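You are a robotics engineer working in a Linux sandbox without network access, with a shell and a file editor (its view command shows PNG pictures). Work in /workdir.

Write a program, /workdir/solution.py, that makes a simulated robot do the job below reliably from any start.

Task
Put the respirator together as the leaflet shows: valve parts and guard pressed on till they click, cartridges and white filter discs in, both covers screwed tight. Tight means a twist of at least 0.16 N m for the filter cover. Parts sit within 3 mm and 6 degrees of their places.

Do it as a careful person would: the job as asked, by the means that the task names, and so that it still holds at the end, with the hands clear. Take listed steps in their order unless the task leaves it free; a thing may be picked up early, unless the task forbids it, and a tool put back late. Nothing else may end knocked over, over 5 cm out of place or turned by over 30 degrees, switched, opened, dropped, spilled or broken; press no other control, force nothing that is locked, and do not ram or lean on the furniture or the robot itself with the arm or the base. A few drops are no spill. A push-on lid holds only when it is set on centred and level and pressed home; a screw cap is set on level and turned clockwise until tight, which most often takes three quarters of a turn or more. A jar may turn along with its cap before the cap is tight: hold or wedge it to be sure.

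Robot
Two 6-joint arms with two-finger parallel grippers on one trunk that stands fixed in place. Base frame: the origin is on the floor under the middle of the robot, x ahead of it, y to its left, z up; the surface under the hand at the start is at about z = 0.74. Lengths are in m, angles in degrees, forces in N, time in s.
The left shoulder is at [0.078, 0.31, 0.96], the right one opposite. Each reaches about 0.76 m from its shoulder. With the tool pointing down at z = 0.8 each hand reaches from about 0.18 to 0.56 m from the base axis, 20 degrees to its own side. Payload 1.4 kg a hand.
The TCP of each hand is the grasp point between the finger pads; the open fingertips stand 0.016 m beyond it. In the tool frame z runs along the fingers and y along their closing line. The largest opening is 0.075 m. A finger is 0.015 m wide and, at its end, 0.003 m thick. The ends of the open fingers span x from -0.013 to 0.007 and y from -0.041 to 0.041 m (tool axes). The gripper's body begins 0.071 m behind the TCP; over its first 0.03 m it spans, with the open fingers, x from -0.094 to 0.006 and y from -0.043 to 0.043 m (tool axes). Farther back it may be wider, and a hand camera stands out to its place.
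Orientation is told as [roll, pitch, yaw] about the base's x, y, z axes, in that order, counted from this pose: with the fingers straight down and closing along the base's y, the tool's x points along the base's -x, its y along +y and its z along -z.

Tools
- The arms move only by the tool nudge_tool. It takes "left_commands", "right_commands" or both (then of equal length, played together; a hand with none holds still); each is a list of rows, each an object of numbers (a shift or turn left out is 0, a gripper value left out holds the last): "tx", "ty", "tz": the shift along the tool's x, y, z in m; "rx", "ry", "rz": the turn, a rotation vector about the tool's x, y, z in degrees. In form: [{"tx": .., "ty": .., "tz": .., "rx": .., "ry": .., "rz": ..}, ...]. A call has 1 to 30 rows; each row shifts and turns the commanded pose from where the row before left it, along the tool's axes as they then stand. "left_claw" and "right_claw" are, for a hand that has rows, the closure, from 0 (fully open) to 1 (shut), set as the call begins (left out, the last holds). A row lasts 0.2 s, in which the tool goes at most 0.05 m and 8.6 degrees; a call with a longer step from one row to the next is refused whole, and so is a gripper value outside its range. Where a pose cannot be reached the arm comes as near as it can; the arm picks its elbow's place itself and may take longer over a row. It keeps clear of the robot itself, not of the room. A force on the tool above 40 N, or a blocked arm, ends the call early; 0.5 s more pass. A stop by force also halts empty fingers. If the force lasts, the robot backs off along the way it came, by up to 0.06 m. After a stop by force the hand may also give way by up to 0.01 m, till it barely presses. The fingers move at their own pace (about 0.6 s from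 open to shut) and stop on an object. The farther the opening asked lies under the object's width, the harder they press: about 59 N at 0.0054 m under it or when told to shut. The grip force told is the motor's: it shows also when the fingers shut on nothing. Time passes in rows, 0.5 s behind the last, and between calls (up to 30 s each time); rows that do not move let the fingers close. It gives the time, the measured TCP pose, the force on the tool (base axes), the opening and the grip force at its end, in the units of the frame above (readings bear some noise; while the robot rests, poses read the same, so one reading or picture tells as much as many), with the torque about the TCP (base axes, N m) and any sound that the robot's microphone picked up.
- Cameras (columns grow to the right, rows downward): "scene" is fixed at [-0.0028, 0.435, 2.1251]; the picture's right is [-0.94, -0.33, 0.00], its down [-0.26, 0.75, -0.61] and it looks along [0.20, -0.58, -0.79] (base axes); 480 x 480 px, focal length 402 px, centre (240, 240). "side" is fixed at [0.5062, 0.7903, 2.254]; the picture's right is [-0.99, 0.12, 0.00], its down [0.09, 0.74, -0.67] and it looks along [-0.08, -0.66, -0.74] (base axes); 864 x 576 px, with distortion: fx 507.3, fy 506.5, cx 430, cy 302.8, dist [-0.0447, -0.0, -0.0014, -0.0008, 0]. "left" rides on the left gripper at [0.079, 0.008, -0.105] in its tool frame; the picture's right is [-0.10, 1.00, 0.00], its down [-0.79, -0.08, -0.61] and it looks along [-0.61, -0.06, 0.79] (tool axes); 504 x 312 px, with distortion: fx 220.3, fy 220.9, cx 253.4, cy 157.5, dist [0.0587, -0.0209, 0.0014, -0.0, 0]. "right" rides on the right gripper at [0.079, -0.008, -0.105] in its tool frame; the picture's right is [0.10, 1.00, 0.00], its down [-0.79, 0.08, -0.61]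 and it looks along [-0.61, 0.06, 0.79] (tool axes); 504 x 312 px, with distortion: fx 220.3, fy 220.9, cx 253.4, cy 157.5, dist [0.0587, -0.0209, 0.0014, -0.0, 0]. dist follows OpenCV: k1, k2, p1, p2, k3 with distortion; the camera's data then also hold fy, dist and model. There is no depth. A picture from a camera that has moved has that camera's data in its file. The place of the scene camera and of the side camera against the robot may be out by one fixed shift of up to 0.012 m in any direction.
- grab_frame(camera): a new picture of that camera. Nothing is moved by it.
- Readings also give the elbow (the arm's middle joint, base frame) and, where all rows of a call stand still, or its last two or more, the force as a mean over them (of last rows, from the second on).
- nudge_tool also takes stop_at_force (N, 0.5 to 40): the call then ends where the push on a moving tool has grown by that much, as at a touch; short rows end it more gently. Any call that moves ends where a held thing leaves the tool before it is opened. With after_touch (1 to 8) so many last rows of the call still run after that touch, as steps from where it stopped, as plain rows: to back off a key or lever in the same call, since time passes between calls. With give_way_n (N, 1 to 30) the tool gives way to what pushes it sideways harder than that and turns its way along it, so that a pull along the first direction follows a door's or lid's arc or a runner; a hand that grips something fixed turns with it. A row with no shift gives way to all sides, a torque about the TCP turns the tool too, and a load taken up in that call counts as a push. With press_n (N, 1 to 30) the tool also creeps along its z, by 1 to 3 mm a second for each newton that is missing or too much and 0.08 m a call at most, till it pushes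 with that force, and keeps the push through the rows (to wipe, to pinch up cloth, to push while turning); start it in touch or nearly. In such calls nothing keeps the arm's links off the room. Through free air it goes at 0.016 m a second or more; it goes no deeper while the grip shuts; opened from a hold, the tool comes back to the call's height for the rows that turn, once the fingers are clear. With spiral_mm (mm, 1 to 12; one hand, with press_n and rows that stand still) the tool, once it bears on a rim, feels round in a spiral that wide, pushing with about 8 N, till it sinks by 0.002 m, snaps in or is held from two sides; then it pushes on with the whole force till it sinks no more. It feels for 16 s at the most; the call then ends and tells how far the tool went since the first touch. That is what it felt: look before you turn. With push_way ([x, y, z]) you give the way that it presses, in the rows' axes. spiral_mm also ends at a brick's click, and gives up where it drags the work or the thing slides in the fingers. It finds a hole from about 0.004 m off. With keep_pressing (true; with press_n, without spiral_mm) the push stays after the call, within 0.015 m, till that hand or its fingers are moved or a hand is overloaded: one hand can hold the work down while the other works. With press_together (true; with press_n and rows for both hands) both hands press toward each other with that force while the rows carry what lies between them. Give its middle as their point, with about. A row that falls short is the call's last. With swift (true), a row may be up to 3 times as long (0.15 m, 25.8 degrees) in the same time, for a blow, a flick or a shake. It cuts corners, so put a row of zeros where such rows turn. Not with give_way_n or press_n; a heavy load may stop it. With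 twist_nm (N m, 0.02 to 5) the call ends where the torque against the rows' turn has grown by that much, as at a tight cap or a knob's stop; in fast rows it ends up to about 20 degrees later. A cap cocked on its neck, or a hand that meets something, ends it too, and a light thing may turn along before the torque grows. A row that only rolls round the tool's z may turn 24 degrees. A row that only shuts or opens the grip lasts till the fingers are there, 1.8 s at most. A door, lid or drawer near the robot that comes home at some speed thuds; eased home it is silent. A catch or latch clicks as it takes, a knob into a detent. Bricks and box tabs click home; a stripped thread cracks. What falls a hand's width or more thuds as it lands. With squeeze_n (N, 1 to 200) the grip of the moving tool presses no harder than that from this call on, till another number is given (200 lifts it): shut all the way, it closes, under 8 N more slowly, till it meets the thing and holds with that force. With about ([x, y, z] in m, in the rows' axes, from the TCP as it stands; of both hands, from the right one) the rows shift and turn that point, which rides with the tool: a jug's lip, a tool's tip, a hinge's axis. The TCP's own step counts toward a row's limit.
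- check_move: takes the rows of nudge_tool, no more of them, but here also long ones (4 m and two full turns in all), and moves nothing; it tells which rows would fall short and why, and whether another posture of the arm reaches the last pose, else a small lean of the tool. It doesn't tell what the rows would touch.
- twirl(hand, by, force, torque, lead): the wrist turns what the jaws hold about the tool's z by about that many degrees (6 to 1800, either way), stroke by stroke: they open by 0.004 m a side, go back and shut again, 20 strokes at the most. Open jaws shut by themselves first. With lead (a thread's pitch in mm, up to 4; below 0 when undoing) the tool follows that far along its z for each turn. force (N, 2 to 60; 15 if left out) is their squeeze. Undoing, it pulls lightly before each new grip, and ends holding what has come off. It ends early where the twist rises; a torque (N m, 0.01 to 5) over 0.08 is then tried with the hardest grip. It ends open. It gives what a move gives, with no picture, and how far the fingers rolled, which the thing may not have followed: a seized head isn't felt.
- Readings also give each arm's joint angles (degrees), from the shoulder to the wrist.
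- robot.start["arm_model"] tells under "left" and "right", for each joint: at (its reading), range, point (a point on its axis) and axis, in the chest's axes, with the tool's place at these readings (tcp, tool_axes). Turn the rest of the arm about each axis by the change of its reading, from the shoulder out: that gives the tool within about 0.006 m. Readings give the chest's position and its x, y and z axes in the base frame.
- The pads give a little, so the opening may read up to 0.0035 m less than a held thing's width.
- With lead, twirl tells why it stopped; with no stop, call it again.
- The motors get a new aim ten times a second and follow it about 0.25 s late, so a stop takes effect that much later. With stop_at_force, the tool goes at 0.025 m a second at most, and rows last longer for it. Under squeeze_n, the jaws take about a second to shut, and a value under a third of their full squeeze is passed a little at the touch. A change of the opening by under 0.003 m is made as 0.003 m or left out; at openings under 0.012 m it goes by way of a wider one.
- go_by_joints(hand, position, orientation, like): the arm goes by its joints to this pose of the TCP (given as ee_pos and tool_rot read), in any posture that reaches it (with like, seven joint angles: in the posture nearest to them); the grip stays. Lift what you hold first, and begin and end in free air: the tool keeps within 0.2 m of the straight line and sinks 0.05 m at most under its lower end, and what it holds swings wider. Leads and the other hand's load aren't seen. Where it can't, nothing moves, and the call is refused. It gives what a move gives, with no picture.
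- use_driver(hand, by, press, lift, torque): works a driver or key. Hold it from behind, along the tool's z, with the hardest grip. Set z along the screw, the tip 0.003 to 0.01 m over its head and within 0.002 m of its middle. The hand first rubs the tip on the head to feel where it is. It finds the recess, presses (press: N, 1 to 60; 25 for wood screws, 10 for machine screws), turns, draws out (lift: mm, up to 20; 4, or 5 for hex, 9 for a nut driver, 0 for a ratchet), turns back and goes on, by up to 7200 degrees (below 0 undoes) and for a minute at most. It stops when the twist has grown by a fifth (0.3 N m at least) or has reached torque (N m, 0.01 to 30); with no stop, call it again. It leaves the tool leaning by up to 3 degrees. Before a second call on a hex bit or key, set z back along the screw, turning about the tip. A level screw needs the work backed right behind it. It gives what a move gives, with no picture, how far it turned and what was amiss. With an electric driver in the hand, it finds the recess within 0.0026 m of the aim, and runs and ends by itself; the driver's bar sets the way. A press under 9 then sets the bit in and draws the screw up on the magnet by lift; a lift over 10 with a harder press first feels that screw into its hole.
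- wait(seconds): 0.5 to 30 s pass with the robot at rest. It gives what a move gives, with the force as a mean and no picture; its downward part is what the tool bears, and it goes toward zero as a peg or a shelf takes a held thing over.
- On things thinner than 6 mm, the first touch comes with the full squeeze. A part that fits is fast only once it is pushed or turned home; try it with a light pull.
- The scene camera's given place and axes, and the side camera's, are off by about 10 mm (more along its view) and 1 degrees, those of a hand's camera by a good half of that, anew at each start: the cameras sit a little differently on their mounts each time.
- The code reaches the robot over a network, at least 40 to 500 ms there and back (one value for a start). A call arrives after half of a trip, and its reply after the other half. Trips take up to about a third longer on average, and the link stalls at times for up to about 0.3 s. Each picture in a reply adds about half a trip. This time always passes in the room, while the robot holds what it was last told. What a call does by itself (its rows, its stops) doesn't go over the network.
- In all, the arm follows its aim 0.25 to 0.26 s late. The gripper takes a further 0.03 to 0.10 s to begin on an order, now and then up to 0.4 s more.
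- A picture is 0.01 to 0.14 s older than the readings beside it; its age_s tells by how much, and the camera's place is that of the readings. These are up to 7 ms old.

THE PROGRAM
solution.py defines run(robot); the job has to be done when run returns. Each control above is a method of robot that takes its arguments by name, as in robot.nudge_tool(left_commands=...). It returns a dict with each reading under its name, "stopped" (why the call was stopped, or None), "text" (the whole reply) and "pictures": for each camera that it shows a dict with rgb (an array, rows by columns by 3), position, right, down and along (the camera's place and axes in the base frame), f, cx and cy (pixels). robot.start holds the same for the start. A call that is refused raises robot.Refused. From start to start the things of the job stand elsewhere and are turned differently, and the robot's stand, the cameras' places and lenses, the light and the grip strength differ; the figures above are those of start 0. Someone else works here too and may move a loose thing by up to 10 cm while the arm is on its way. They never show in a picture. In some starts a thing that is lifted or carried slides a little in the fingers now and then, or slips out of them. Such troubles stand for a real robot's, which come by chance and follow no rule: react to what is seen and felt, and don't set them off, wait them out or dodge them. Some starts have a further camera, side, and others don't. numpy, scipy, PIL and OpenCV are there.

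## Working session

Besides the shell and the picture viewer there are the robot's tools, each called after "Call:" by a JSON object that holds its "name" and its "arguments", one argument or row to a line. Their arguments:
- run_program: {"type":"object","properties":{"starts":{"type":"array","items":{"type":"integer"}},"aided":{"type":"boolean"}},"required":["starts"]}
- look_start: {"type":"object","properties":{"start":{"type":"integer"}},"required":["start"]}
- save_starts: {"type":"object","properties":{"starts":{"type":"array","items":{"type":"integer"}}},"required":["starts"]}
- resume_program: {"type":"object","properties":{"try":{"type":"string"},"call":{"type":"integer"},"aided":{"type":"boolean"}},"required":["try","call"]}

Start 0 reads:
time: 0.0
left_ee_pos: [0.2759, 0.4448, 0.9869]
left_tool_rot: [0.6, -0.2, 0.3]
left_ft_force: [-0.1, -0.9, 0.4]
left_torque: [-0.01, 0.0, -0.03]
left_gripper_width: 0.075
left_grip_force: 0.0
left_joint angles: [-28.9, 5.1, 0.0, 97.7, 76.8, 90.4, -28.6]
left_elbow: [0.098, 0.321, 1.223]
right_ee_pos: [0.2885, -0.1664, 0.9878]
right_tool_rot: [0.5, -0.1, 0.1]
right_ft_force: [-0.4, 0.1, 0.6]
right_torque: [-0.01, -0.03, 0.03]
right_gripper_width: 0.075
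right_grip_force: 0.0
right_joint angles: [25.9, 6.6, 0.0, 95.7, 77.3, 89.6, 25.8]
right_elbow: [0.1048, -0.2779, 1.222]
chest position: [0.0, 0.0001, 0.9601]
chest axes: [[1.0, 0.0, 0.0], [0.0, 1.0, 0.0], [0.0, 0.0, 1.0]]
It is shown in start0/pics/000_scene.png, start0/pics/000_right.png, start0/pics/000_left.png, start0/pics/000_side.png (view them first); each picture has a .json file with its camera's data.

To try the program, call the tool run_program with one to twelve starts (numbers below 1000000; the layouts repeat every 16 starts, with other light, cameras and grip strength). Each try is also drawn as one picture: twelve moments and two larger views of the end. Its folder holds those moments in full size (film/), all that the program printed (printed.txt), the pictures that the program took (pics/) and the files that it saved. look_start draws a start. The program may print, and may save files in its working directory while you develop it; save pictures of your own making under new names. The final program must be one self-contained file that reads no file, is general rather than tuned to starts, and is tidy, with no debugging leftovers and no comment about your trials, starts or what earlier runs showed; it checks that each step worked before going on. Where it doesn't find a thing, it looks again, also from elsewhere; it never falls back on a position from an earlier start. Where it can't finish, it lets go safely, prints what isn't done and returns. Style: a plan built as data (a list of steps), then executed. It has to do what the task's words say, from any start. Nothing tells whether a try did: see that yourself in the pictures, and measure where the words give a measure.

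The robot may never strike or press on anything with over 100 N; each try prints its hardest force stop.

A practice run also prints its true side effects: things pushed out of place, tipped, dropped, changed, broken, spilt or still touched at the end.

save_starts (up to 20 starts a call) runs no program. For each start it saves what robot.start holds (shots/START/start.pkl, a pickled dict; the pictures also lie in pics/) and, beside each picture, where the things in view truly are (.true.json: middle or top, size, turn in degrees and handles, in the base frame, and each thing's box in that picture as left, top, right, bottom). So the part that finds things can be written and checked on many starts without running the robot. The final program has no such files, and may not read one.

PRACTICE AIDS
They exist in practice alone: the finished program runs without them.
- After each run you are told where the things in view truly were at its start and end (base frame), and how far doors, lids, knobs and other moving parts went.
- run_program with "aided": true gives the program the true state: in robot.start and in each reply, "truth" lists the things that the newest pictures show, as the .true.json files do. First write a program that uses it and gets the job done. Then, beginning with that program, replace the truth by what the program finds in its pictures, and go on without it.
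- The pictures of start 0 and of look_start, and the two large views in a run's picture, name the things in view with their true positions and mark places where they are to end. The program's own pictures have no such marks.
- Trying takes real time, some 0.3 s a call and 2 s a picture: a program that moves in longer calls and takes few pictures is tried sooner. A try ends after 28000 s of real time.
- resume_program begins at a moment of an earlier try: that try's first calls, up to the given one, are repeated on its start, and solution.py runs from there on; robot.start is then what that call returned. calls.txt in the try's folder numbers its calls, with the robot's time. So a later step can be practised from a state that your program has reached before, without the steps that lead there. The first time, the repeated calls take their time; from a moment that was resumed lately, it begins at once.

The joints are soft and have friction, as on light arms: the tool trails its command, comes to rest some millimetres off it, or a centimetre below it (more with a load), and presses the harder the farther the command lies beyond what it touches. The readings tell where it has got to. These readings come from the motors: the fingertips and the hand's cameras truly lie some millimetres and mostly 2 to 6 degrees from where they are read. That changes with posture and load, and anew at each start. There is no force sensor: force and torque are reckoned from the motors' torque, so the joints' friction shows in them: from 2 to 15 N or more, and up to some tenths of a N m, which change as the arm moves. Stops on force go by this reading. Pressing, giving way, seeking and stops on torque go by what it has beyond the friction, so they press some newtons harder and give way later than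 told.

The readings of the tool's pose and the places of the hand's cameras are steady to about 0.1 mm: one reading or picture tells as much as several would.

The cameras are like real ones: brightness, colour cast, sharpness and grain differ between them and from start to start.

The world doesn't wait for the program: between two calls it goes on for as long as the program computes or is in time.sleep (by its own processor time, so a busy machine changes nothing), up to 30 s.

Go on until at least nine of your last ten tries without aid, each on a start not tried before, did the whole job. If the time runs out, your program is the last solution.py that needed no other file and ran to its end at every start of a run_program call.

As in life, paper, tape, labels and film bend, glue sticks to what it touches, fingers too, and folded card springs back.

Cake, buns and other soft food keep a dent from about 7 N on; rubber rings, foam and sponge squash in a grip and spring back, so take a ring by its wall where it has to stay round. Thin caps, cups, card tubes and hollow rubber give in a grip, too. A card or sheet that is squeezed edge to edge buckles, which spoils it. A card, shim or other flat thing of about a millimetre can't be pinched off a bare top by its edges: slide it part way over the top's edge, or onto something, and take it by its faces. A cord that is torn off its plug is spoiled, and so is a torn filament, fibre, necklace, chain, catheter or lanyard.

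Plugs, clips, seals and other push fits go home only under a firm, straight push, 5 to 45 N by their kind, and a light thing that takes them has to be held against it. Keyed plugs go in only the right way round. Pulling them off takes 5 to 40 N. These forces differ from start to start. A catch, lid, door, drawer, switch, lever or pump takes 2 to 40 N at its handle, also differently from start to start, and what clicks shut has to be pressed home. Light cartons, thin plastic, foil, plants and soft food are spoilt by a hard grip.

```bash
cd /workdir; ls -laR . | head -50; cat start0/pics/*.json | head -150; nproc; free -g; python3 -V; pip list 2>/dev/null | head -60
```

```text
.:
total 16
drwxr-xr-x  4 agent agent 4096 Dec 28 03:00 .
drwxr-xr-x 22 root  root  4096 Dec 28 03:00 ..
drwxr-xr-x  2 agent agent 4096 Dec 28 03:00 pics
drwxr-xr-x  3 agent agent 4096 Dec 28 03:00 start0

./pics:
total 8
drwxr-xr-x 2 agent agent 4096 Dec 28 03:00 .
drwxr-xr-x 4 agent agent 4096 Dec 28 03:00 ..

./start0:
total 12
drwxr-xr-x 3 agent agent 4096 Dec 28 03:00 .
drwxr-xr-x 4 agent agent 4096 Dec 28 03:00 ..
drwxr-xr-x 2 agent agent 4096 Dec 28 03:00 pics

./start0/pics:
total 1656
drwxr-xr-x 2 agent agent   4096 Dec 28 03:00 .
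drwxr-xr-x 3 agent agent   4096 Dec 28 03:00 ..
-rw-r--r-- 1 agent agent    274 Jan  1  1970 000_left.json
-rw-r--r-- 1 agent agent 223763 Jan  1  1970 000_left.png
-rw-r--r-- 1 agent agent    270 Jan  1  1970 000_right.json
-rw-r--r-- 1 agent agent 263187 Jan  1  1970 000_right.png
-rw-r--r-- 1 agent agent    197 Jan  1  1970 000_scene.json
-rw-r--r-- 1 agent agent 390930 Jan  1  1970 000_scene.png
-rw-r--r-- 1 agent agent    274 Jan  1  1970 000_side.json
-rw-r--r-- 1 agent agent 784354 Jan  1  1970 000_side.png
{"position": [0.1971, 0.4519, 1.0916], "right": [0.0913, 0.9958, 0.0099], "down": [0.7855, -0.0781, 0.6139], "along": [0.612, -0.0483, -0.7894], "f": 220.3, "cx": 253.4, "cy": 157.5, "fy": 220.9, "dist": [0.0587, -0.0209, 0.0014, -0.0, 0], "model": "radial", "age_s": 0.023}{"position": [0.21, -0.176, 1.093], "right": [-0.1008, 0.9949, 0.0075], "down": [0.7863, 0.075, 0.6133], "along": [0.6096, 0.0677, -0.7898], "f": 220.3, "cx": 253.4, "cy": 157.5, "fy": 220.9, "dist": [0.0587, -0.0209, 0.0014, -0.0, 0], "model": "radial", "age_s": 0.027}{"position": [-0.0028, 0.435, 2.1251], "right": [-0.943, -0.3327, 0.0], "down": [-0.263, 0.7455, -0.6124], "along": [0.2037, -0.5775, -0.7905], "f": 401.6, "cx": 240.0, "cy": 240.0, "age_s": 0.089}{"position": [0.5062, 0.7903, 2.254], "right": [-0.9929, 0.119, 0.0], "down": [0.0884, 0.7375, -0.6695], "along": [-0.0797, -0.6647, -0.7428], "f": 507.3, "cx": 430.0, "cy": 302.8, "fy": 506.5, "dist": [-0.0447, -0.0, -0.0014, -0.0008, 0], "model": "radial", "age_s": 0.059}2
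               total        used        free      shared  buff/cache   available
Mem:               3           0           3           0           0           3
Swap:              0           0           0
Python 3.13.15
```

View /workdir/start0/pics/000_scene.png

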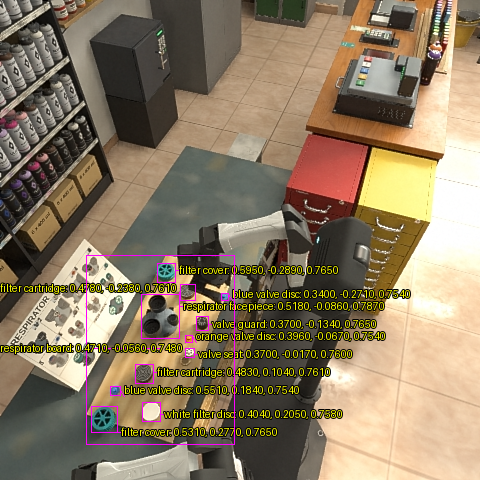

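View /workdir/start0/pics/000_right.png

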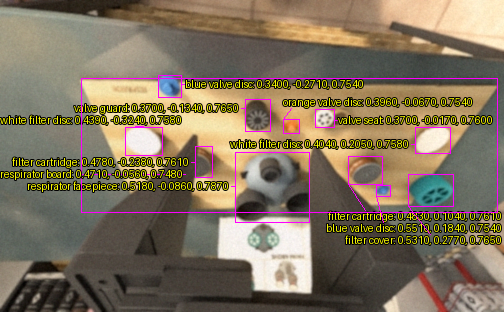

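View /workdir/start0/pics/000_left.png

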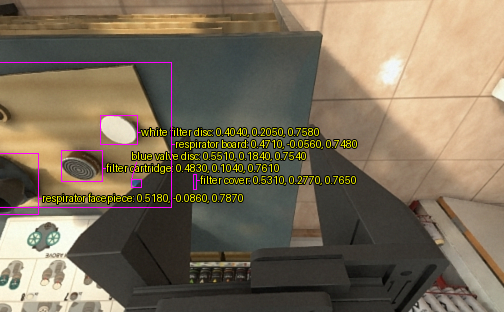

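View /workdir/start0/pics/000_side.png

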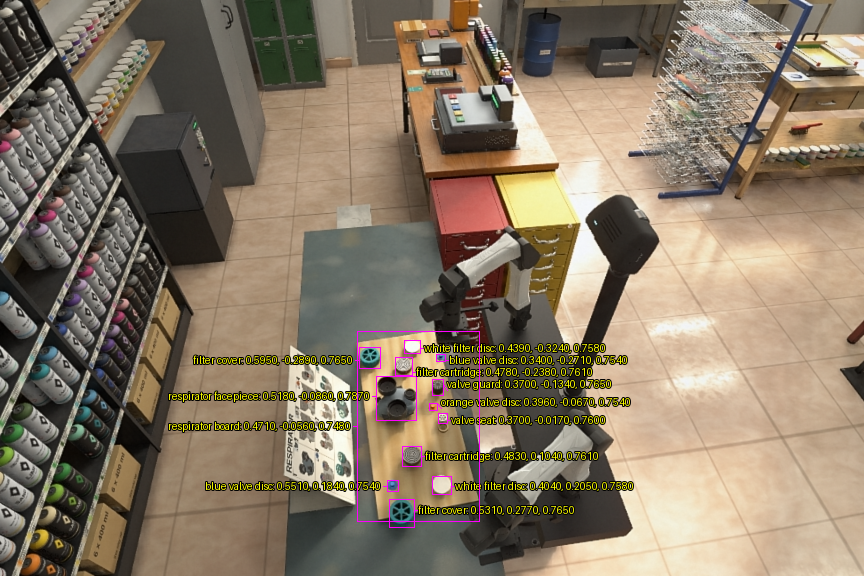

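Call:
{"name": "save_starts", "arguments": {
  "starts": [0,1,2,3,4,5,6,7,8,9,10,11,12,13,14,15]
}}

```text
shots/0: start.pkl, pics/000_scene.true.json, pics/000_right.true.json, pics/000_left.true.json, pics/000_side.true.json
shots/1: start.pkl, pics/000_scene.true.json, pics/000_right.true.json, pics/000_left.true.json, pics/000_side.true.json
shots/2: start.pkl, pics/000_scene.true.json, pics/000_right.true.json, pics/000_left.true.json, pics/000_side.true.json
shots/3: start.pkl, pics/000_scene.true.json, pics/000_right.true.json, pics/000_left.true.json, pics/000_side.true.json
shots/4: start.pkl, pics/000_scene.true.json, pics/000_right.true.json, pics/000_left.true.json, pics/000_side.true.json
shots/5: start.pkl, pics/000_scene.true.json, pics/000_right.true.json, pics/000_left.true.json, pics/000_side.true.json
shots/6: start.pkl, pics/000_scene.true.json, pics/000_right.true.json, pics/000_left.true.json, pics/000_side.true.json
shots/7: start.pkl, pics/000_scene.true.json, pics/000_right.true.json, pics/000_left.true.json, pics/000_side.true.json
shots/8: start.pkl, pics/000_scene.true.json, pics/000_right.true.json, pics/000_left.true.json, pics/000_side.true.json
shots/9: start.pkl, pics/000_scene.true.json, pics/000_right.true.json, pics/000_left.true.json, pics/000_side.true.json
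shots/10: start.pkl, pics/000_scene.true.json, pics/000_right.true.json, pics/000_left.true.json, pics/000_side.true.json
shots/11: start.pkl, pics/000_scene.true.json, pics/000_right.true.json, pics/000_left.true.json, pics/000_side.true.json
shots/12: start.pkl, pics/000_scene.true.json, pics/000_right.true.json, pics/000_left.true.json, pics/000_side.true.json
shots/13: start.pkl, pics/000_scene.true.json, pics/000_right.true.json, pics/000_left.true.json, pics/000_side.true.json
shots/14: start.pkl, pics/000_scene.true.json, pics/000_right.true.json, pics/000_left.true.json, pics/000_side.true.json
shots/15: start.pkl, pics/000_scene.true.json, pics/000_right.true.json, pics/000_left.true.json, pics/000_side.true.json
```

Call:
{"name": "look_start", "arguments": {
  "start": 1
}}

```text
time: 0.0
left_ee_pos: [0.2643, 0.0668, 0.9876]
left_tool_rot: [-0.7, 0.0, -0.1]
left_ft_force: [-0.4, -0.7, 0.0]
left_torque: [-0.03, 0.0, 0.01]
left_gripper_width: 0.0751
left_grip_force: 0.0
left_joint angles: [42.9, 14.6, 0.0, 86.3, 78.6, 89.4, 42.8]
left_elbow: [0.123, 0.2411, 1.215]
right_ee_pos: [0.3293, -0.2166, 0.9871]
right_tool_rot: [0.4, -0.2, 0.0]
right_ft_force: [-0.8, -0.5, 0.2]
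right_torque: [-0.02, 0.01, 0.01]
right_gripper_width: 0.0751
right_grip_force: 0.1
right_joint angles: [14.7, 11.2, 0.0, 90.7, 77.9, 89.6, 14.7]
right_elbow: [0.129, -0.2819, 1.2192]
chest position: [-0.0001, 0.0001, 0.9599]
chest axes: [[1.0, 0.0, 0.0], [0.0, 1.0, 0.0], [0.0, 0.0, 1.0]]
pictures: runs/002_start1/pics/000_scene.png, runs/002_start1/pics/000_right.png, runs/002_start1/pics/000_left.png, runs/002_start1/pics/000_side.png
```

```bash
cd /workdir; cat shots/0/pics/000_side.true.json; echo; python3 -c "
import pickle
s=pickle.load(open('shots/0/start.pkl','rb'))
for k,v in s.items():
    if k=='pictures':
        for c,p in v.items(): print(c,{a:(b if a!='rgb' else b.shape) for a,b in p.items()})
    else: print(k,v)
"; python3 -c "
import numpy, scipy, cv2, PIL; print(numpy.__version__, scipy.__version__, cv2.__version__, PIL.__version__)
import importlib
for m in ['torch','matplotlib','sklearn','skimage','mujoco','numba']:
    try: importlib.import_module(m); print(m,'ok')
    except Exception as e: print(m,'no')
"; which gcc g++ cc
```

```text
{"time_s": 0.0, "things": [{"name": "respirator facepiece", "centre": [0.518, -0.086, 0.787], "size": [0.16, 0.143, 0.078], "yaw": -74.0, "tilt": 0, "foot_top_z": [0.748, 0.826], "box": [376, 376, 416, 420]}, {"name": "filter cartridge", "centre": [0.483, 0.104, 0.761], "size": [0.058, 0.058, 0.026], "yaw": 92.0, "tilt": 0, "foot_top_z": [0.748, 0.774], "box": [402, 446, 421, 466]}, {"name": "white filter disc", "centre": [0.404, 0.205, 0.758], "size": [0.057, 0.057, 0.006], "yaw": -86.0, "tilt": 0, "foot_top_z": [0.755, 0.761], "box": [432, 476, 451, 494]}, {"name": "filter cartridge", "centre": [0.478, -0.238, 0.761], "size": [0.058, 0.058, 0.026], "yaw": 108.0, "tilt": 0, "foot_top_z": [0.748, 0.774], "box": [395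, 357, 412, 375]}, {"name": "white filter disc", "centre": [0.439, -0.324, 0.758], "size": [0.057, 0.057, 0.006], "yaw": -86.0, "tilt": 0, "foot_top_z": [0.755, 0.761], "box": [404, 340, 420, 353]}, {"name": "valve seat", "centre": [0.37, -0.017, 0.76], "size": [0.03, 0.03, 0.022], "yaw": -7.0, "tilt": 5, "foot_top_z": [0.747, 0.772], "box": [438, 413, 447, 423]}, {"name": "orange valve disc", "centre": [0.396, -0.067, 0.754], "size": [0.027, 0.027, 0.012], "yaw": 139.0, "tilt": 0, "foot_top_z": [0.748, 0.76], "box": [429, 403, 437, 410]}, {"name": "valve guard", "centre": [0.37, -0.134, 0.765], "size": [0.04, 0.04, 0.034], "yaw": -101.0, "tilt": 0, "foot_top_z": [0.748, 0.782], "box": [432, 379, 443, 395]}, {"name": "blue valve disc", "centre": [0.551, 0.184, 0.754], "size": [0.032, 0.032, 0.012], "yaw": 152.0, "tilt": 0, "foot_top_z": [0.748, 0.76], "box": [387, 480, 398, 491]}, {"name": "filter cover", "centre": [0.531, 0.277, 0.765], "size": [0.07, 0.07, 0.033], "yaw": 25.0, "tilt": 0, "foot_top_z": [0.748, 0.781], "box": [389, 499, 414, 527]}, {"name": "blue valve disc", "centre": [0.34, -0.271, 0.754], "size": [0.032, 0.032, 0.012], "yaw": 131.0, "tilt": 0, "foot_top_z": [0.748, 0.76], "box": [436, 354, 445, 361]}, {"name": "filter cover", "centre": [0.595, -0.289, 0.765], "size": [0.07, 0.07, 0.033], "yaw": -137.0, "tilt": 0, "foot_top_z": [0.748, 0.781], "box": [359, 347, 380, 368]}, {"name": "respirator board", "centre": [0.471, -0.056, 0.748], "size": [0.66, 0.3, 0.016], "yaw": -86.0, "tilt": 0, "foot_top_z": [0.74, 0.756], "box": [357, 331, 479, 521]}]}
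stopped None
text time: 0.0
left_ee_pos: [0.2759, 0.4448, 0.9869]
left_tool_rot: [0.6, -0.2, 0.3]
left_ft_force: [-0.1, -0.9, 0.4]
left_torque: [-0.01, 0.0, -0.03]
left_gripper_width: 0.075
left_grip_force: 0.0
left_joint angles: [-28.9, 5.1, 0.0, 97.7, 76.8, 90.4, -28.6]
left_elbow: [0.098, 0.321, 1.223]
right_ee_pos: [0.2885, -0.1664, 0.9878]
right_tool_rot: [0.5, -0.1, 0.1]
right_ft_force: [-0.4, 0.1, 0.6]
right_torque: [-0.01, -0.03, 0.03]
right_gripper_width: 0.075
right_grip_force: 0.0
right_joint angles: [25.9, 6.6, 0.0, 95.7, 77.3, 89.6, 25.8]
right_elbow: [0.1048, -0.2779, 1.222]
chest position: [0.0, 0.0001, 0.9601]
chest axes: [[1.0, 0.0, 0.0], [0.0, 1.0, 0.0], [0.0, 0.0, 1.0]]
time 0.0
left_ee_pos [0.2759, 0.4448, 0.9869]
left_tool_rot [0.6, -0.2, 0.3]
left_ft_force [-0.1, -0.9, 0.4]
left_torque [-0.01, 0.0, -0.03]
left_gripper_width 0.075
left_grip_force 0.0
left_joint angles [-28.9, 5.1, 0.0, 97.7, 76.8, 90.4, -28.6]
left_elbow [0.098, 0.321, 1.223]
right_ee_pos [0.2885, -0.1664, 0.9878]
right_tool_rot [0.5, -0.1, 0.1]
right_ft_force [-0.4, 0.1, 0.6]
right_torque [-0.01, -0.03, 0.03]
right_gripper_width 0.075
right_grip_force 0.0
right_joint angles [25.9, 6.6, 0.0, 95.7, 77.3, 89.6, 25.8]
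right_elbow [0.1048, -0.2779, 1.222]
chest position [0.0, 0.0001, 0.9601]
chest axes [[1.0, 0.0, 0.0], [0.0, 1.0, 0.0], [0.0, 0.0, 1.0]]
scene {'position': array([-0.0028,  0.435 ,  2.1251]), 'right': array([-0.943 , -0.3327,  0.    ]), 'down': array([-0.263 ,  0.7455, -0.6124]), 'along': array([ 0.2037, -0.5775, -0.7905]), 'f': 401.6, 'cx': 240.0, 'cy': 240.0, 'age_s': 0.089, 'rgb': (480, 480, 3)}
right {'position': array([ 0.21 , -0.176,  1.093]), 'right': array([-0.1008,  0.9949,  0.0075]), 'down': array([0.7863, 0.075 , 0.6133]), 'along': array([ 0.6096,  0.0677, -0.7898]), 'f': 220.3, 'cx': 253.4, 'cy': 157.5, 'fy': 220.9, 'dist': array([ 0.0587, -0.0209,  0.0014, -0.    ,  0.    ]), 'model': 'radial', 'age_s': 0.027, 'rgb': (312, 504, 3)}
left {'position': array([0.1971, 0.4519, 1.0916]), 'right': array([0.0913, 0.9958, 0.0099]), 'down': array([ 0.7855, -0.0781,  0.6139]), 'along': array([ 0.612 , -0.0483, -0.7894]), 'f': 220.3, 'cx': 253.4, 'cy': 157.5, 'fy': 220.9, 'dist': array([ 0.0587, -0.0209,  0.0014, -0.    ,  0.    ]), 'model': 'radial', 'age_s': 0.023, 'rgb': (312, 504, 3)}
side {'position': array([0.5062, 0.7903, 2.254 ]), 'right': array([-0.9929,  0.119 ,  0.    ]), 'down': array([ 0.0884,  0.7375, -0.6695]), 'along': array([-0.0797, -0.6647, -0.7428]), 'f': 507.3, 'cx': 430.0, 'cy': 302.8, 'fy': 506.5, 'dist': array([-0.0447, -0.    , -0.0014, -0.0008,  0.    ]), 'model': 'radial', 'age_s': 0.059, 'rgb': (576, 864, 3)}
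arm_model {'left': {'at': [-28.9, 5.11, 0.0, 97.65, 76.78, 90.42, -28.63], 'range': [[-148.0, 173.0], [-88.0, 118.0], [0.0, 0.0], [2.0, 175.0], [-88.0, 88.0], [2.0, 178.0], [-118.0, 118.0]], 'point': [[0.06, 0.3, -0.0409], [0.0775, 0.3096, 0.0], [0.0775, 0.3096, 0.0], [0.0981, 0.321, 0.263], [0.3189, 0.4429, 0.2674], [0.354, 0.4623, 0.1937], [0.3195, 0.4435, 0.1581]], 'axis': [[0.0, 0.0, -1.0], [-0.4832, 0.8755, 0.0], [0.0, 0.0, 0.0], [-0.4832, 0.8755, 0.0], [-0.4832, 0.8755, 0.0], [0.8755, 0.4832, 0.0081], [-0.0035, -0.0104, 0.9999]], 'slides': [False, False, False, False, False, False, False], 'tcp': [0.276, 0.4447, 0.0269], 'tool_axes': [[-1.0, -0.0046, -0.0036], [-0.0047, 0.9999, 0.0104], [0.0035, 0.0104, -0.9999]]}, 'right': {'at': [25.88, 6.63, 0.0, 95.75, 77.34, 89.57, 25.76], 'range': [[-148.0, 173.0], [-88.0, 118.0], [0.0, 0.0], [2.0, 175.0], [-88.0, 88.0], [2.0, 178.0], [-118.0, 118.0]], 'point': [[0.06, -0.3, -0.0409], [0.078, -0.2912, 0.0], [0.078, -0.2912, 0.0], [0.1054, -0.2779, 0.2622], [0.3323, -0.1679, 0.2683], [0.3682, -0.1505, 0.1945], [0.3327, -0.1674, 0.159]], 'axis': [[0.0, 0.0, 1.0], [-0.4365, 0.8997, 0.0], [0.0, 0.0, 0.0], [-0.4365, 0.8997, 0.0], [-0.4365, 0.8997, 0.0], [-0.8997, -0.4365, -0.0048], [0.0011, 0.0088, -1.0]], 'slides': [False, False, False, False, False, False, False], 'tcp': [0.2888, -0.1664, 0.028], 'tool_axes': [[-1.0, -0.0022, -0.0011], [-0.0022, 1.0, 0.0088], [0.0011, 0.0088, -1.0]]}}
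2.3.5 1.16.1 4.12.0 12.3.0
torch no
matplotlib no
sklearn no
skimage no
mujoco ok
numba nowhich: no gcc in (/usr/local/sbin:/usr/local/bin:/usr/sbin:/usr/bin:/sbin:/bin)
which: no g++ in (/usr/local/sbin:/usr/local/bin:/usr/sbin:/usr/bin:/sbin:/bin)
which: no cc in (/usr/local/sbin:/usr/local/bin:/usr/sbin:/usr/bin:/sbin:/bin)
```

View /workdir/runs/002_start1/pics/000_side.png

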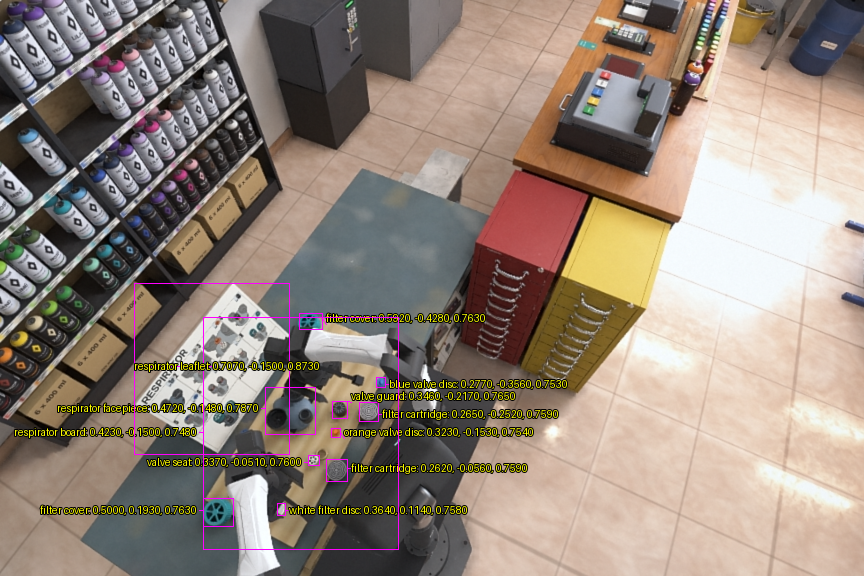

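```bash
cd /workdir; mkdir -p dev; cat > dev/m1.py <<'E'
import pickle, json, numpy as np, cv2, glob
for s in range(16):
    things={}
    for f in glob.glob(f'shots/{s}/pics/*.true.json'):
        for t in json.load(open(f))['things']:
            things[(t['name'],tuple(t['centre']))]=t
    st=pickle.load(open(f'shots/{s}/start.pkl','rb'))
    print('---',s,st['left_ee_pos'],st['right_ee_pos'],list(st['pictures']), st['pictures']['left']['rgb'].shape, st['pictures']['left']['f'], st['pictures']['scene']['f'], st['chest position'])
    for k in sorted(things):
        t=things[k]; print('  ',t['name'],t['centre'],t['size'],t['yaw'],t['tilt'],t['foot_top_z'],{a:b for a,b in t.items() if a not in('name','centre','size','yaw','tilt','foot_top_z','box')})
for cam in ['right','left']:
    ims=[pickle.load(open(f'shots/{s}/start.pkl','rb'))['pictures'][cam]['rgb'] for s in range(16)]
    ims=[cv2.resize(i,(504,312)) for i in ims]
    M=np.vstack([np.hstack(ims[i*4:i*4+4]) for i in range(4)])
    cv2.imwrite(f'dev/m_{cam}.png',M[...,::-1])
E
python3 dev/m1.py | head -130
```

```text
--- 0 [0.2759, 0.4448, 0.9869] [0.2885, -0.1664, 0.9878] ['scene', 'right', 'left', 'side'] (312, 504, 3) 220.3 401.6 [0.0, 0.0001, 0.9601]
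   blue valve disc [0.34, -0.271, 0.754] [0.032, 0.032, 0.012] 131.0 0 [0.748, 0.76] {}
   blue valve disc [0.551, 0.184, 0.754] [0.032, 0.032, 0.012] 152.0 0 [0.748, 0.76] {}
   filter cartridge [0.478, -0.238, 0.761] [0.058, 0.058, 0.026] 108.0 0 [0.748, 0.774] {}
   filter cartridge [0.483, 0.104, 0.761] [0.058, 0.058, 0.026] 92.0 0 [0.748, 0.774] {}
   filter cover [0.531, 0.277, 0.765] [0.07, 0.07, 0.033] 25.0 0 [0.748, 0.781] {}
   filter cover [0.595, -0.289, 0.765] [0.07, 0.07, 0.033] -137.0 0 [0.748, 0.781] {}
   orange valve disc [0.396, -0.067, 0.754] [0.027, 0.027, 0.012] 139.0 0 [0.748, 0.76] {}
   respirator board [0.471, -0.056, 0.748] [0.66, 0.3, 0.016] -86.0 0 [0.74, 0.756] {}
   respirator facepiece [0.518, -0.086, 0.787] [0.16, 0.143, 0.078] -74.0 0 [0.748, 0.826] {}
   valve guard [0.37, -0.134, 0.765] [0.04, 0.04, 0.034] -101.0 0 [0.748, 0.782] {}
   valve seat [0.37, -0.017, 0.76] [0.03, 0.03, 0.022] -7.0 5 [0.747, 0.772] {}
   white filter disc [0.404, 0.205, 0.758] [0.057, 0.057, 0.006] -86.0 0 [0.755, 0.761] {}
   white filter disc [0.439, -0.324, 0.758] [0.057, 0.057, 0.006] -86.0 0 [0.755, 0.761] {}
--- 1 [0.2643, 0.0668, 0.9876] [0.3293, -0.2166, 0.9871] ['scene', 'right', 'left', 'side'] (312, 504, 3) 220.3 659.4 [-0.0001, 0.0001, 0.9599]
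   blue valve disc [0.277, -0.356, 0.753] [0.032, 0.032, 0.012] -142.0 29 [0.737, 0.769] {}
   blue valve disc [0.574, -0.023, 0.752] [0.032, 0.032, 0.012] 136.0 24 [0.737, 0.767] {}
   filter cartridge [0.262, -0.056, 0.759] [0.058, 0.058, 0.026] 175.0 14 [0.739, 0.78] {}
   filter cartridge [0.265, -0.252, 0.759] [0.058, 0.058, 0.026] 141.0 13 [0.737, 0.78] {}
   filter cover [0.5, 0.193, 0.763] [0.07, 0.07, 0.033] 21.0 11 [0.738, 0.788] {}
   filter cover [0.592, -0.428, 0.763] [0.07, 0.07, 0.033] -96.0 11 [0.739, 0.787] {}
   orange valve disc [0.323, -0.153, 0.754] [0.027, 0.027, 0.012] -88.0 0 [0.748, 0.76] {}
   respirator board [0.423, -0.15, 0.748] [0.66, 0.3, 0.016] -88.0 0 [0.74, 0.756] {}
   respirator facepiece [0.472, -0.148, 0.787] [0.16, 0.143, 0.078] -88.0 0 [0.748, 0.826] {}
   respirator leaflet [0.707, -0.15, 0.873] [0.42, 0.193, 0.265] -90.0 0 [0.74, 1.005] {}
   valve guard [0.346, -0.217, 0.765] [0.04, 0.04, 0.034] 89.0 0 [0.748, 0.782] {}
   valve seat [0.337, -0.051, 0.76] [0.03, 0.03, 0.022] -16.0 5 [0.748, 0.772] {}
   white filter disc [0.364, 0.114, 0.758] [0.057, 0.057, 0.006] -88.0 0 [0.755, 0.761] {}
   white filter disc [0.383, -0.416, 0.758] [0.057, 0.057, 0.006] -88.0 0 [0.755, 0.761] {}
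--- 2 [0.2729, 0.0249, 0.988] [0.3341, -0.209, 0.9869] ['scene', 'right', 'left', 'side'] (312, 504, 3) 220.3 532.0 [-0.0, 0.0001, 0.9598]
   blue valve disc [0.308, -0.132, 0.75] [0.032, 0.032, 0.012] 64.0 18 [0.738, 0.763] {}
   blue valve disc [0.62, -0.38, 0.754] [0.032, 0.032, 0.012] -85.0 0 [0.748, 0.76] {}
   filter cartridge [0.3, 0.007, 0.758] [0.058, 0.058, 0.026] 91.0 10 [0.74, 0.776] {}
   filter cartridge [0.469, -0.299, 0.761] [0.058, 0.058, 0.026] -60.0 0 [0.748, 0.774] {}
   filter cover [0.334, -0.298, 0.765] [0.07, 0.07, 0.033] 157.0 0 [0.748, 0.781] {}
   filter cover [0.573, 0.13, 0.765] [0.07, 0.07, 0.033] 98.0 0 [0.748, 0.781] {}
   orange valve disc [0.382, -0.128, 0.754] [0.027, 0.027, 0.012] -32.0 0 [0.748, 0.76] {}
   respirator board [0.47, -0.15, 0.748] [0.66, 0.3, 0.016] -90.0 0 [0.74, 0.756] {}
   respirator facepiece [0.519, -0.15, 0.787] [0.16, 0.143, 0.078] -90.0 0 [0.748, 0.826] {}
   valve guard [0.397, -0.208, 0.765] [0.04, 0.04, 0.034] 14.0 0 [0.748, 0.782] {}
   valve seat [0.412, -0.051, 0.759] [0.03, 0.03, 0.022] -65.0 0 [0.748, 0.77] {}
   white filter disc [0.42, -0.415, 0.758] [0.057, 0.057, 0.006] -90.0 0 [0.755, 0.761] {}
   white filter disc [0.42, 0.115, 0.758] [0.057, 0.057, 0.006] -90.0 0 [0.755, 0.761] {}
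--- 3 [0.3327, 0.2097, 0.9863] [0.2656, -0.0596, 0.9873] ['scene', 'right', 'left', 'side'] (312, 504, 3) 220.3 335.5 [-0.0, 0.0001, 0.9601]
   blue valve disc [0.278, 0.198, 0.754] [0.032, 0.032, 0.012] -135.0 0 [0.748, 0.76] {}
   blue valve disc [0.509, -0.261, 0.754] [0.032, 0.032, 0.012] -31.0 0 [0.748, 0.76] {}
   filter cartridge [0.556, -0.144, 0.761] [0.058, 0.058, 0.026] 72.0 0 [0.748, 0.774] {}
   filter cartridge [0.579, 0.31, 0.758] [0.058, 0.058, 0.026] 158.0 11 [0.738, 0.778] {}
   filter cover [0.258, -0.084, 0.762] [0.07, 0.07, 0.033] 79.0 10 [0.739, 0.786] {}
   filter cover [0.341, 0.361, 0.761] [0.07, 0.07, 0.033] -94.0 8 [0.74, 0.783] {}
   orange valve disc [0.32, 0.004, 0.754] [0.027, 0.027, 0.012] -88.0 0 [0.748, 0.76] {}
   respirator board [0.42, 0.007, 0.748] [0.66, 0.3, 0.016] -88.0 0 [0.74, 0.756] {}
   respirator facepiece [0.469, 0.009, 0.787] [0.16, 0.143, 0.078] -88.0 0 [0.748, 0.826] {}
   valve guard [0.358, -0.068, 0.765] [0.04, 0.04, 0.034] 113.0 0 [0.748, 0.782] {}
   valve seat [0.341, 0.052, 0.759] [0.03, 0.03, 0.022] -92.0 0 [0.748, 0.77] {}
   white filter disc [0.363, 0.271, 0.758] [0.057, 0.057, 0.006] -88.0 0 [0.755, 0.761] {}
   white filter disc [0.378, -0.259, 0.758] [0.057, 0.057, 0.006] -88.0 0 [0.755, 0.761] {}
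--- 4 [0.2869, 0.1696, 1.0078] [0.3124, -0.1146, 0.9873] ['scene', 'right', 'left', 'side'] (312, 504, 3) 220.3 620.5 [-0.0001, -0.0001, 0.9602]
   blue valve disc [0.33, -0.265, 0.754] [0.032, 0.032, 0.012] -170.0 0 [0.748, 0.76] {}
   blue valve disc [0.43, 0.129, 0.754] [0.032, 0.032, 0.012] 93.0 0 [0.748, 0.76] {}
   filter cartridge [0.303, -0.173, 0.758] [0.058, 0.058, 0.026] -52.0 10 [0.738, 0.777] {}
   filter cartridge [0.532, 0.142, 0.761] [0.058, 0.058, 0.026] 20.0 0 [0.748, 0.774] {}
   filter cover [0.532, -0.132, 0.765] [0.07, 0.07, 0.033] 65.0 0 [0.748, 0.781] {}
   filter cover [0.551, 0.318, 0.765] [0.07, 0.07, 0.033] 161.0 0 [0.748, 0.781] {}
   orange valve disc [0.374, 0.034, 0.754] [0.027, 0.027, 0.012] -114.0 0 [0.748, 0.76] {}
   respirator board [0.474, 0.011, 0.748] [0.66, 0.3, 0.016] -90.0 0 [0.74, 0.756] {}
   respirator facepiece [0.522, 0.011, 0.787] [0.16, 0.143, 0.078] -90.0 0 [0.748, 0.826] {}
   valve guard [0.402, -0.052, 0.765] [0.04, 0.04, 0.034] -147.0 0 [0.748, 0.782] {}
   valve seat [0.379, 0.086, 0.761] [0.03, 0.03, 0.022] -90.0 0 [0.75, 0.772] {}
   white filter disc [0.423, -0.254, 0.758] [0.057, 0.057, 0.006] -90.0 0 [0.755, 0.761] {}
   white filter disc [0.424, 0.276, 0.758] [0.057, 0.057, 0.006] -90.0 0 [0.755, 0.761] {}
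--- 5 [0.2704, 0.046, 0.9875] [0.3372, -0.2048, 0.987] ['scene', 'right', 'left', 'side'] (312, 504, 3) 220.3 609.3 [0.0001, 0.0001, 0.96]
   blue valve disc [0.291, 0.141, 0.754] [0.032, 0.032, 0.012] 29.0 0 [0.748, 0.76] {}
   blue valve disc [0.577, -0.139, 0.752] [0.032, 0.032, 0.012] 113.0 24 [0.737, 0.766] {}
   filter cartridge [0.404, -0.454, 0.757] [0.058, 0.058, 0.026] -39.0 9 [0.738, 0.777] {}
   filter cartridge [0.512, 0.045, 0.761] [0.058, 0.058, 0.026] -99.0 0 [0.748, 0.774] {}
   filter cover [0.484, 0.217, 0.765] [0.07, 0.07, 0.033] -124.0 0 [0.748, 0.781] {}
   filter cover [0.538, -0.343, 0.765] [0.07, 0.07, 0.033] -90.0 0 [0.748, 0.781] {}
   orange valve disc [0.338, -0.093, 0.754] [0.027, 0.027, 0.012] -126.0 0 [0.748, 0.76] {}
   respirator board [0.42, -0.1, 0.748] [0.66, 0.3, 0.016] -90.0 0 [0.74, 0.756] {}
   respirator facepiece [0.469, -0.1, 0.787] [0.16, 0.143, 0.078] -90.0 0 [0.748, 0.826] {}
   respirator leaflet [0.713, -0.096, 0.873] [0.42, 0.193, 0.265] -91.0 0 [0.74, 1.005] {}
   valve guard [0.305, -0.168, 0.765] [0.04, 0.04, 0.034] -12.0 0 [0.748, 0.782] {}
   valve seat [0.352, -0.013, 0.76] [0.03, 0.03, 0.022] -100.0 5 [0.747, 0.773] {}
   white filter disc [0.37, -0.365, 0.758] [0.057, 0.057, 0.006] -90.0 0 [0.755, 0.761] {}
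   white filter disc [0.37, 0.165, 0.758] [0.057, 0.057, 0.006] -90.0 0 [0.755, 0.761] {}
--- 6 [0.2898, 0.1662, 1.0163] [0.2695, -0.0485, 0.9878] ['scene', 'right', 'left', 'side'] (312, 504, 3) 220.3 449.5 [-0.0001, 0.0002, 0.9598]
   blue valve disc [0.268, 0.221, 0.754] [0.032, 0.032, 0.012] 87.0 0 [0.748, 0.76] {}
   blue valve disc [0.509, 0.154, 0.754] [0.032, 0.032, 0.012] 132.0 0 [0.748, 0.76] {}
   filter cartridge [0.296, 0.385, 0.759] [0.058, 0.058, 0.026] 176.0 14 [0.739, 0.779] {}
   filter cartridge [0.49, -0.09, 0.761] [0.058, 0.058, 0.026] -90.0 0 [0.748, 0.774] {}
   filter cover [0.503, 0.345, 0.765] [0.07, 0.07, 0.033] -19.0 0 [0.748, 0.781] {}
   filter cover [0.521, -0.218, 0.765] [0.07, 0.07, 0.033] 83.0 0 [0.748, 0.781] {}
   orange valve disc [0.381, 0.144, 0.754] [0.027, 0.027, 0.012] 175.0 0 [0.748, 0.76] {}
   respirator board [0.415, 0.046, 0.748] [0.66, 0.3, 0.016] -91.0 0 [0.74, 0.756] {}
   respirator facepiece [0.471, 0.035, 0.787] [0.16, 0.143, 0.078] -177.0 0 [0.748, 0.826] {}
   valve guard [0.319, -0.028, 0.765] [0.04, 0.04, 0.034] -91.0 0 [0.748, 0.782] {}
   valve seat [0.309, 0.068, 0.759] [0.03, 0.03, 0.022] 170.0 0 [0.748, 0.77] {}
   white filter disc [0.362, -0.219, 0.758] [0.057, 0.057, 0.006] -91.0 0 [0.755, 0.761] {}
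   white filter disc [0.368, 0.311, 0.758] [0.057, 0.057, 0.006] -91.0 0 [0.755, 0.761] {}
--- 7 [0.3079, 0.1347, 0.9877] [0.2791, -0.1811, 1.0319] ['scene', 'right', 'left', 'side'] (312, 504, 3) 220.3 389.7 [0.0, -0.0, 0.9599]
   blue valve disc [0.302, 0.028, 0.746] [0.032, 0.032, 0.012] -164.0 0 [0.74, 0.752] {}
   blue valve disc [0.461, -0.426, 0.746] [0.032, 0.032, 0.012] 93.0 0 [0.74, 0.752] {}
   filter cartridge [0.372, -0.224, 0.761] [0.058, 0.058, 0.026] -114.0 0 [0.748, 0.774] {}
   filter cartridge [0.481, 0.075, 0.761] [0.058, 0.058, 0.026] -79.0 0 [0.748, 0.774] {}
   filter cover [0.451, 0.308, 0.761] [0.07, 0.07, 0.033] 72.0 8 [0.739, 0.783] {}
   filter cover [0.641, -0.325, 0.762] [0.07, 0.07, 0.033] -130.0 9 [0.738, 0.786] {}
   orange valve disc [0.383, -0.07, 0.754] [0.027, 0.027, 0.012] -5.0 0 [0.748, 0.76] {}
   respirator board [0.47, -0.05, 0.748] [0.66, 0.3, 0.016] -90.0 0 [0.74, 0.756] {}
   respirator facepiece [0.506, -0.087, 0.787] [0.16, 0.143, 0.078] 91.0 0 [0.748, 0.826] {}
   valve guard [0.375, -0.125, 0.765] [0.04, 0.04, 0.034] -90.0 0 [0.748, 0.782] {}
   valve seat [0.4, 0.044, 0.76] [0.03, 0.03, 0.022] 140.0 5 [0.747, 0.772] {}
   white filter disc [0.42, -0.315, 0.758] [0.057, 0.057, 0.006] -90.0 0 [0.755, 0.761] {}
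   white filter disc [0.42, 0.215, 0.758] [0.057, 0.057, 0.006] -90.0 0 [0.755, 0.761] {}
--- 8 [0.271, 0.041, 0.9884] [0.2923, -0.167, 1.0285] ['scene', 'right', 'left', 'side'] (312, 504, 3) 220.3 544.6 [0.0001, -0.0001, 0.9602]
   blue valve disc [0.299, -0.243, 0.754] [0.032, 0.032, 0.012] 105.0 0 [0.748, 0.76] {}
   blue valve disc [0.577, -0.078, 0.752] [0.032, 0.032, 0.012] 105.0 23 [0.738, 0.765] {}
   filter cartridge [0.277, -0.37, 0.761] [0.058, 0.058, 0.026] 174.0 0 [0.748, 0.774] {}
   filter cartridge [0.52, 0.127, 0.761] [0.058, 0.058, 0.026] -48.0 0 [0.748, 0.774] {}
   filter cover [0.534, 0.25, 0.762] [0.07, 0.07, 0.033] 47.0 9 [0.738, 0.786] {}
   filter cover [0.566, -0.422, 0.762] [0.07, 0.07, 0.033] 96.0 9 [0.738, 0.786] {}
   orange valve disc [0.32, -0.1, 0.754] [0.027, 0.027, 0.012] -90.0 0 [0.748, 0.76] {}
   respirator board [0.42, -0.1, 0.748] [0.66, 0.3, 0.016] -90.0 0 [0.74, 0.756] {}
   respirator facepiece [0.443, -0.118, 0.787] [0.16, 0.143, 0.078] -178.0 0 [0.748, 0.826] {}
   valve guard [0.325, -0.175, 0.765] [0.04, 0.04, 0.034] -90.0 0 [0.748, 0.782] {}
   valve seat [0.325, -0.025, 0.761] [0.03, 0.03, 0.022] -90.0 0 [0.75, 0.772] {}
   white filter disc [0.37, -0.365, 0.758] [0.057, 0.057, 0.006] -90.0 0 [0.755, 0.761] {}
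   white filter disc [0.37, 0.165, 0.758] [0.057, 0.057, 0.006] -90.0 0 [0.755, 0.761] {}
--- 9 [0.2615, 0.0771, 1.0089] [0.3178, -0.2322, 0.9867] ['scene', 'right', 'left', 'side'] (312, 504, 3) 220.3 514.0 [0.0, 0.0, 0.9598]
   blue valve disc [0.195, -0.2, 0.746] [0.032, 0.032, 0.012] 128.0 0 [0.74, 0.752] {}
```

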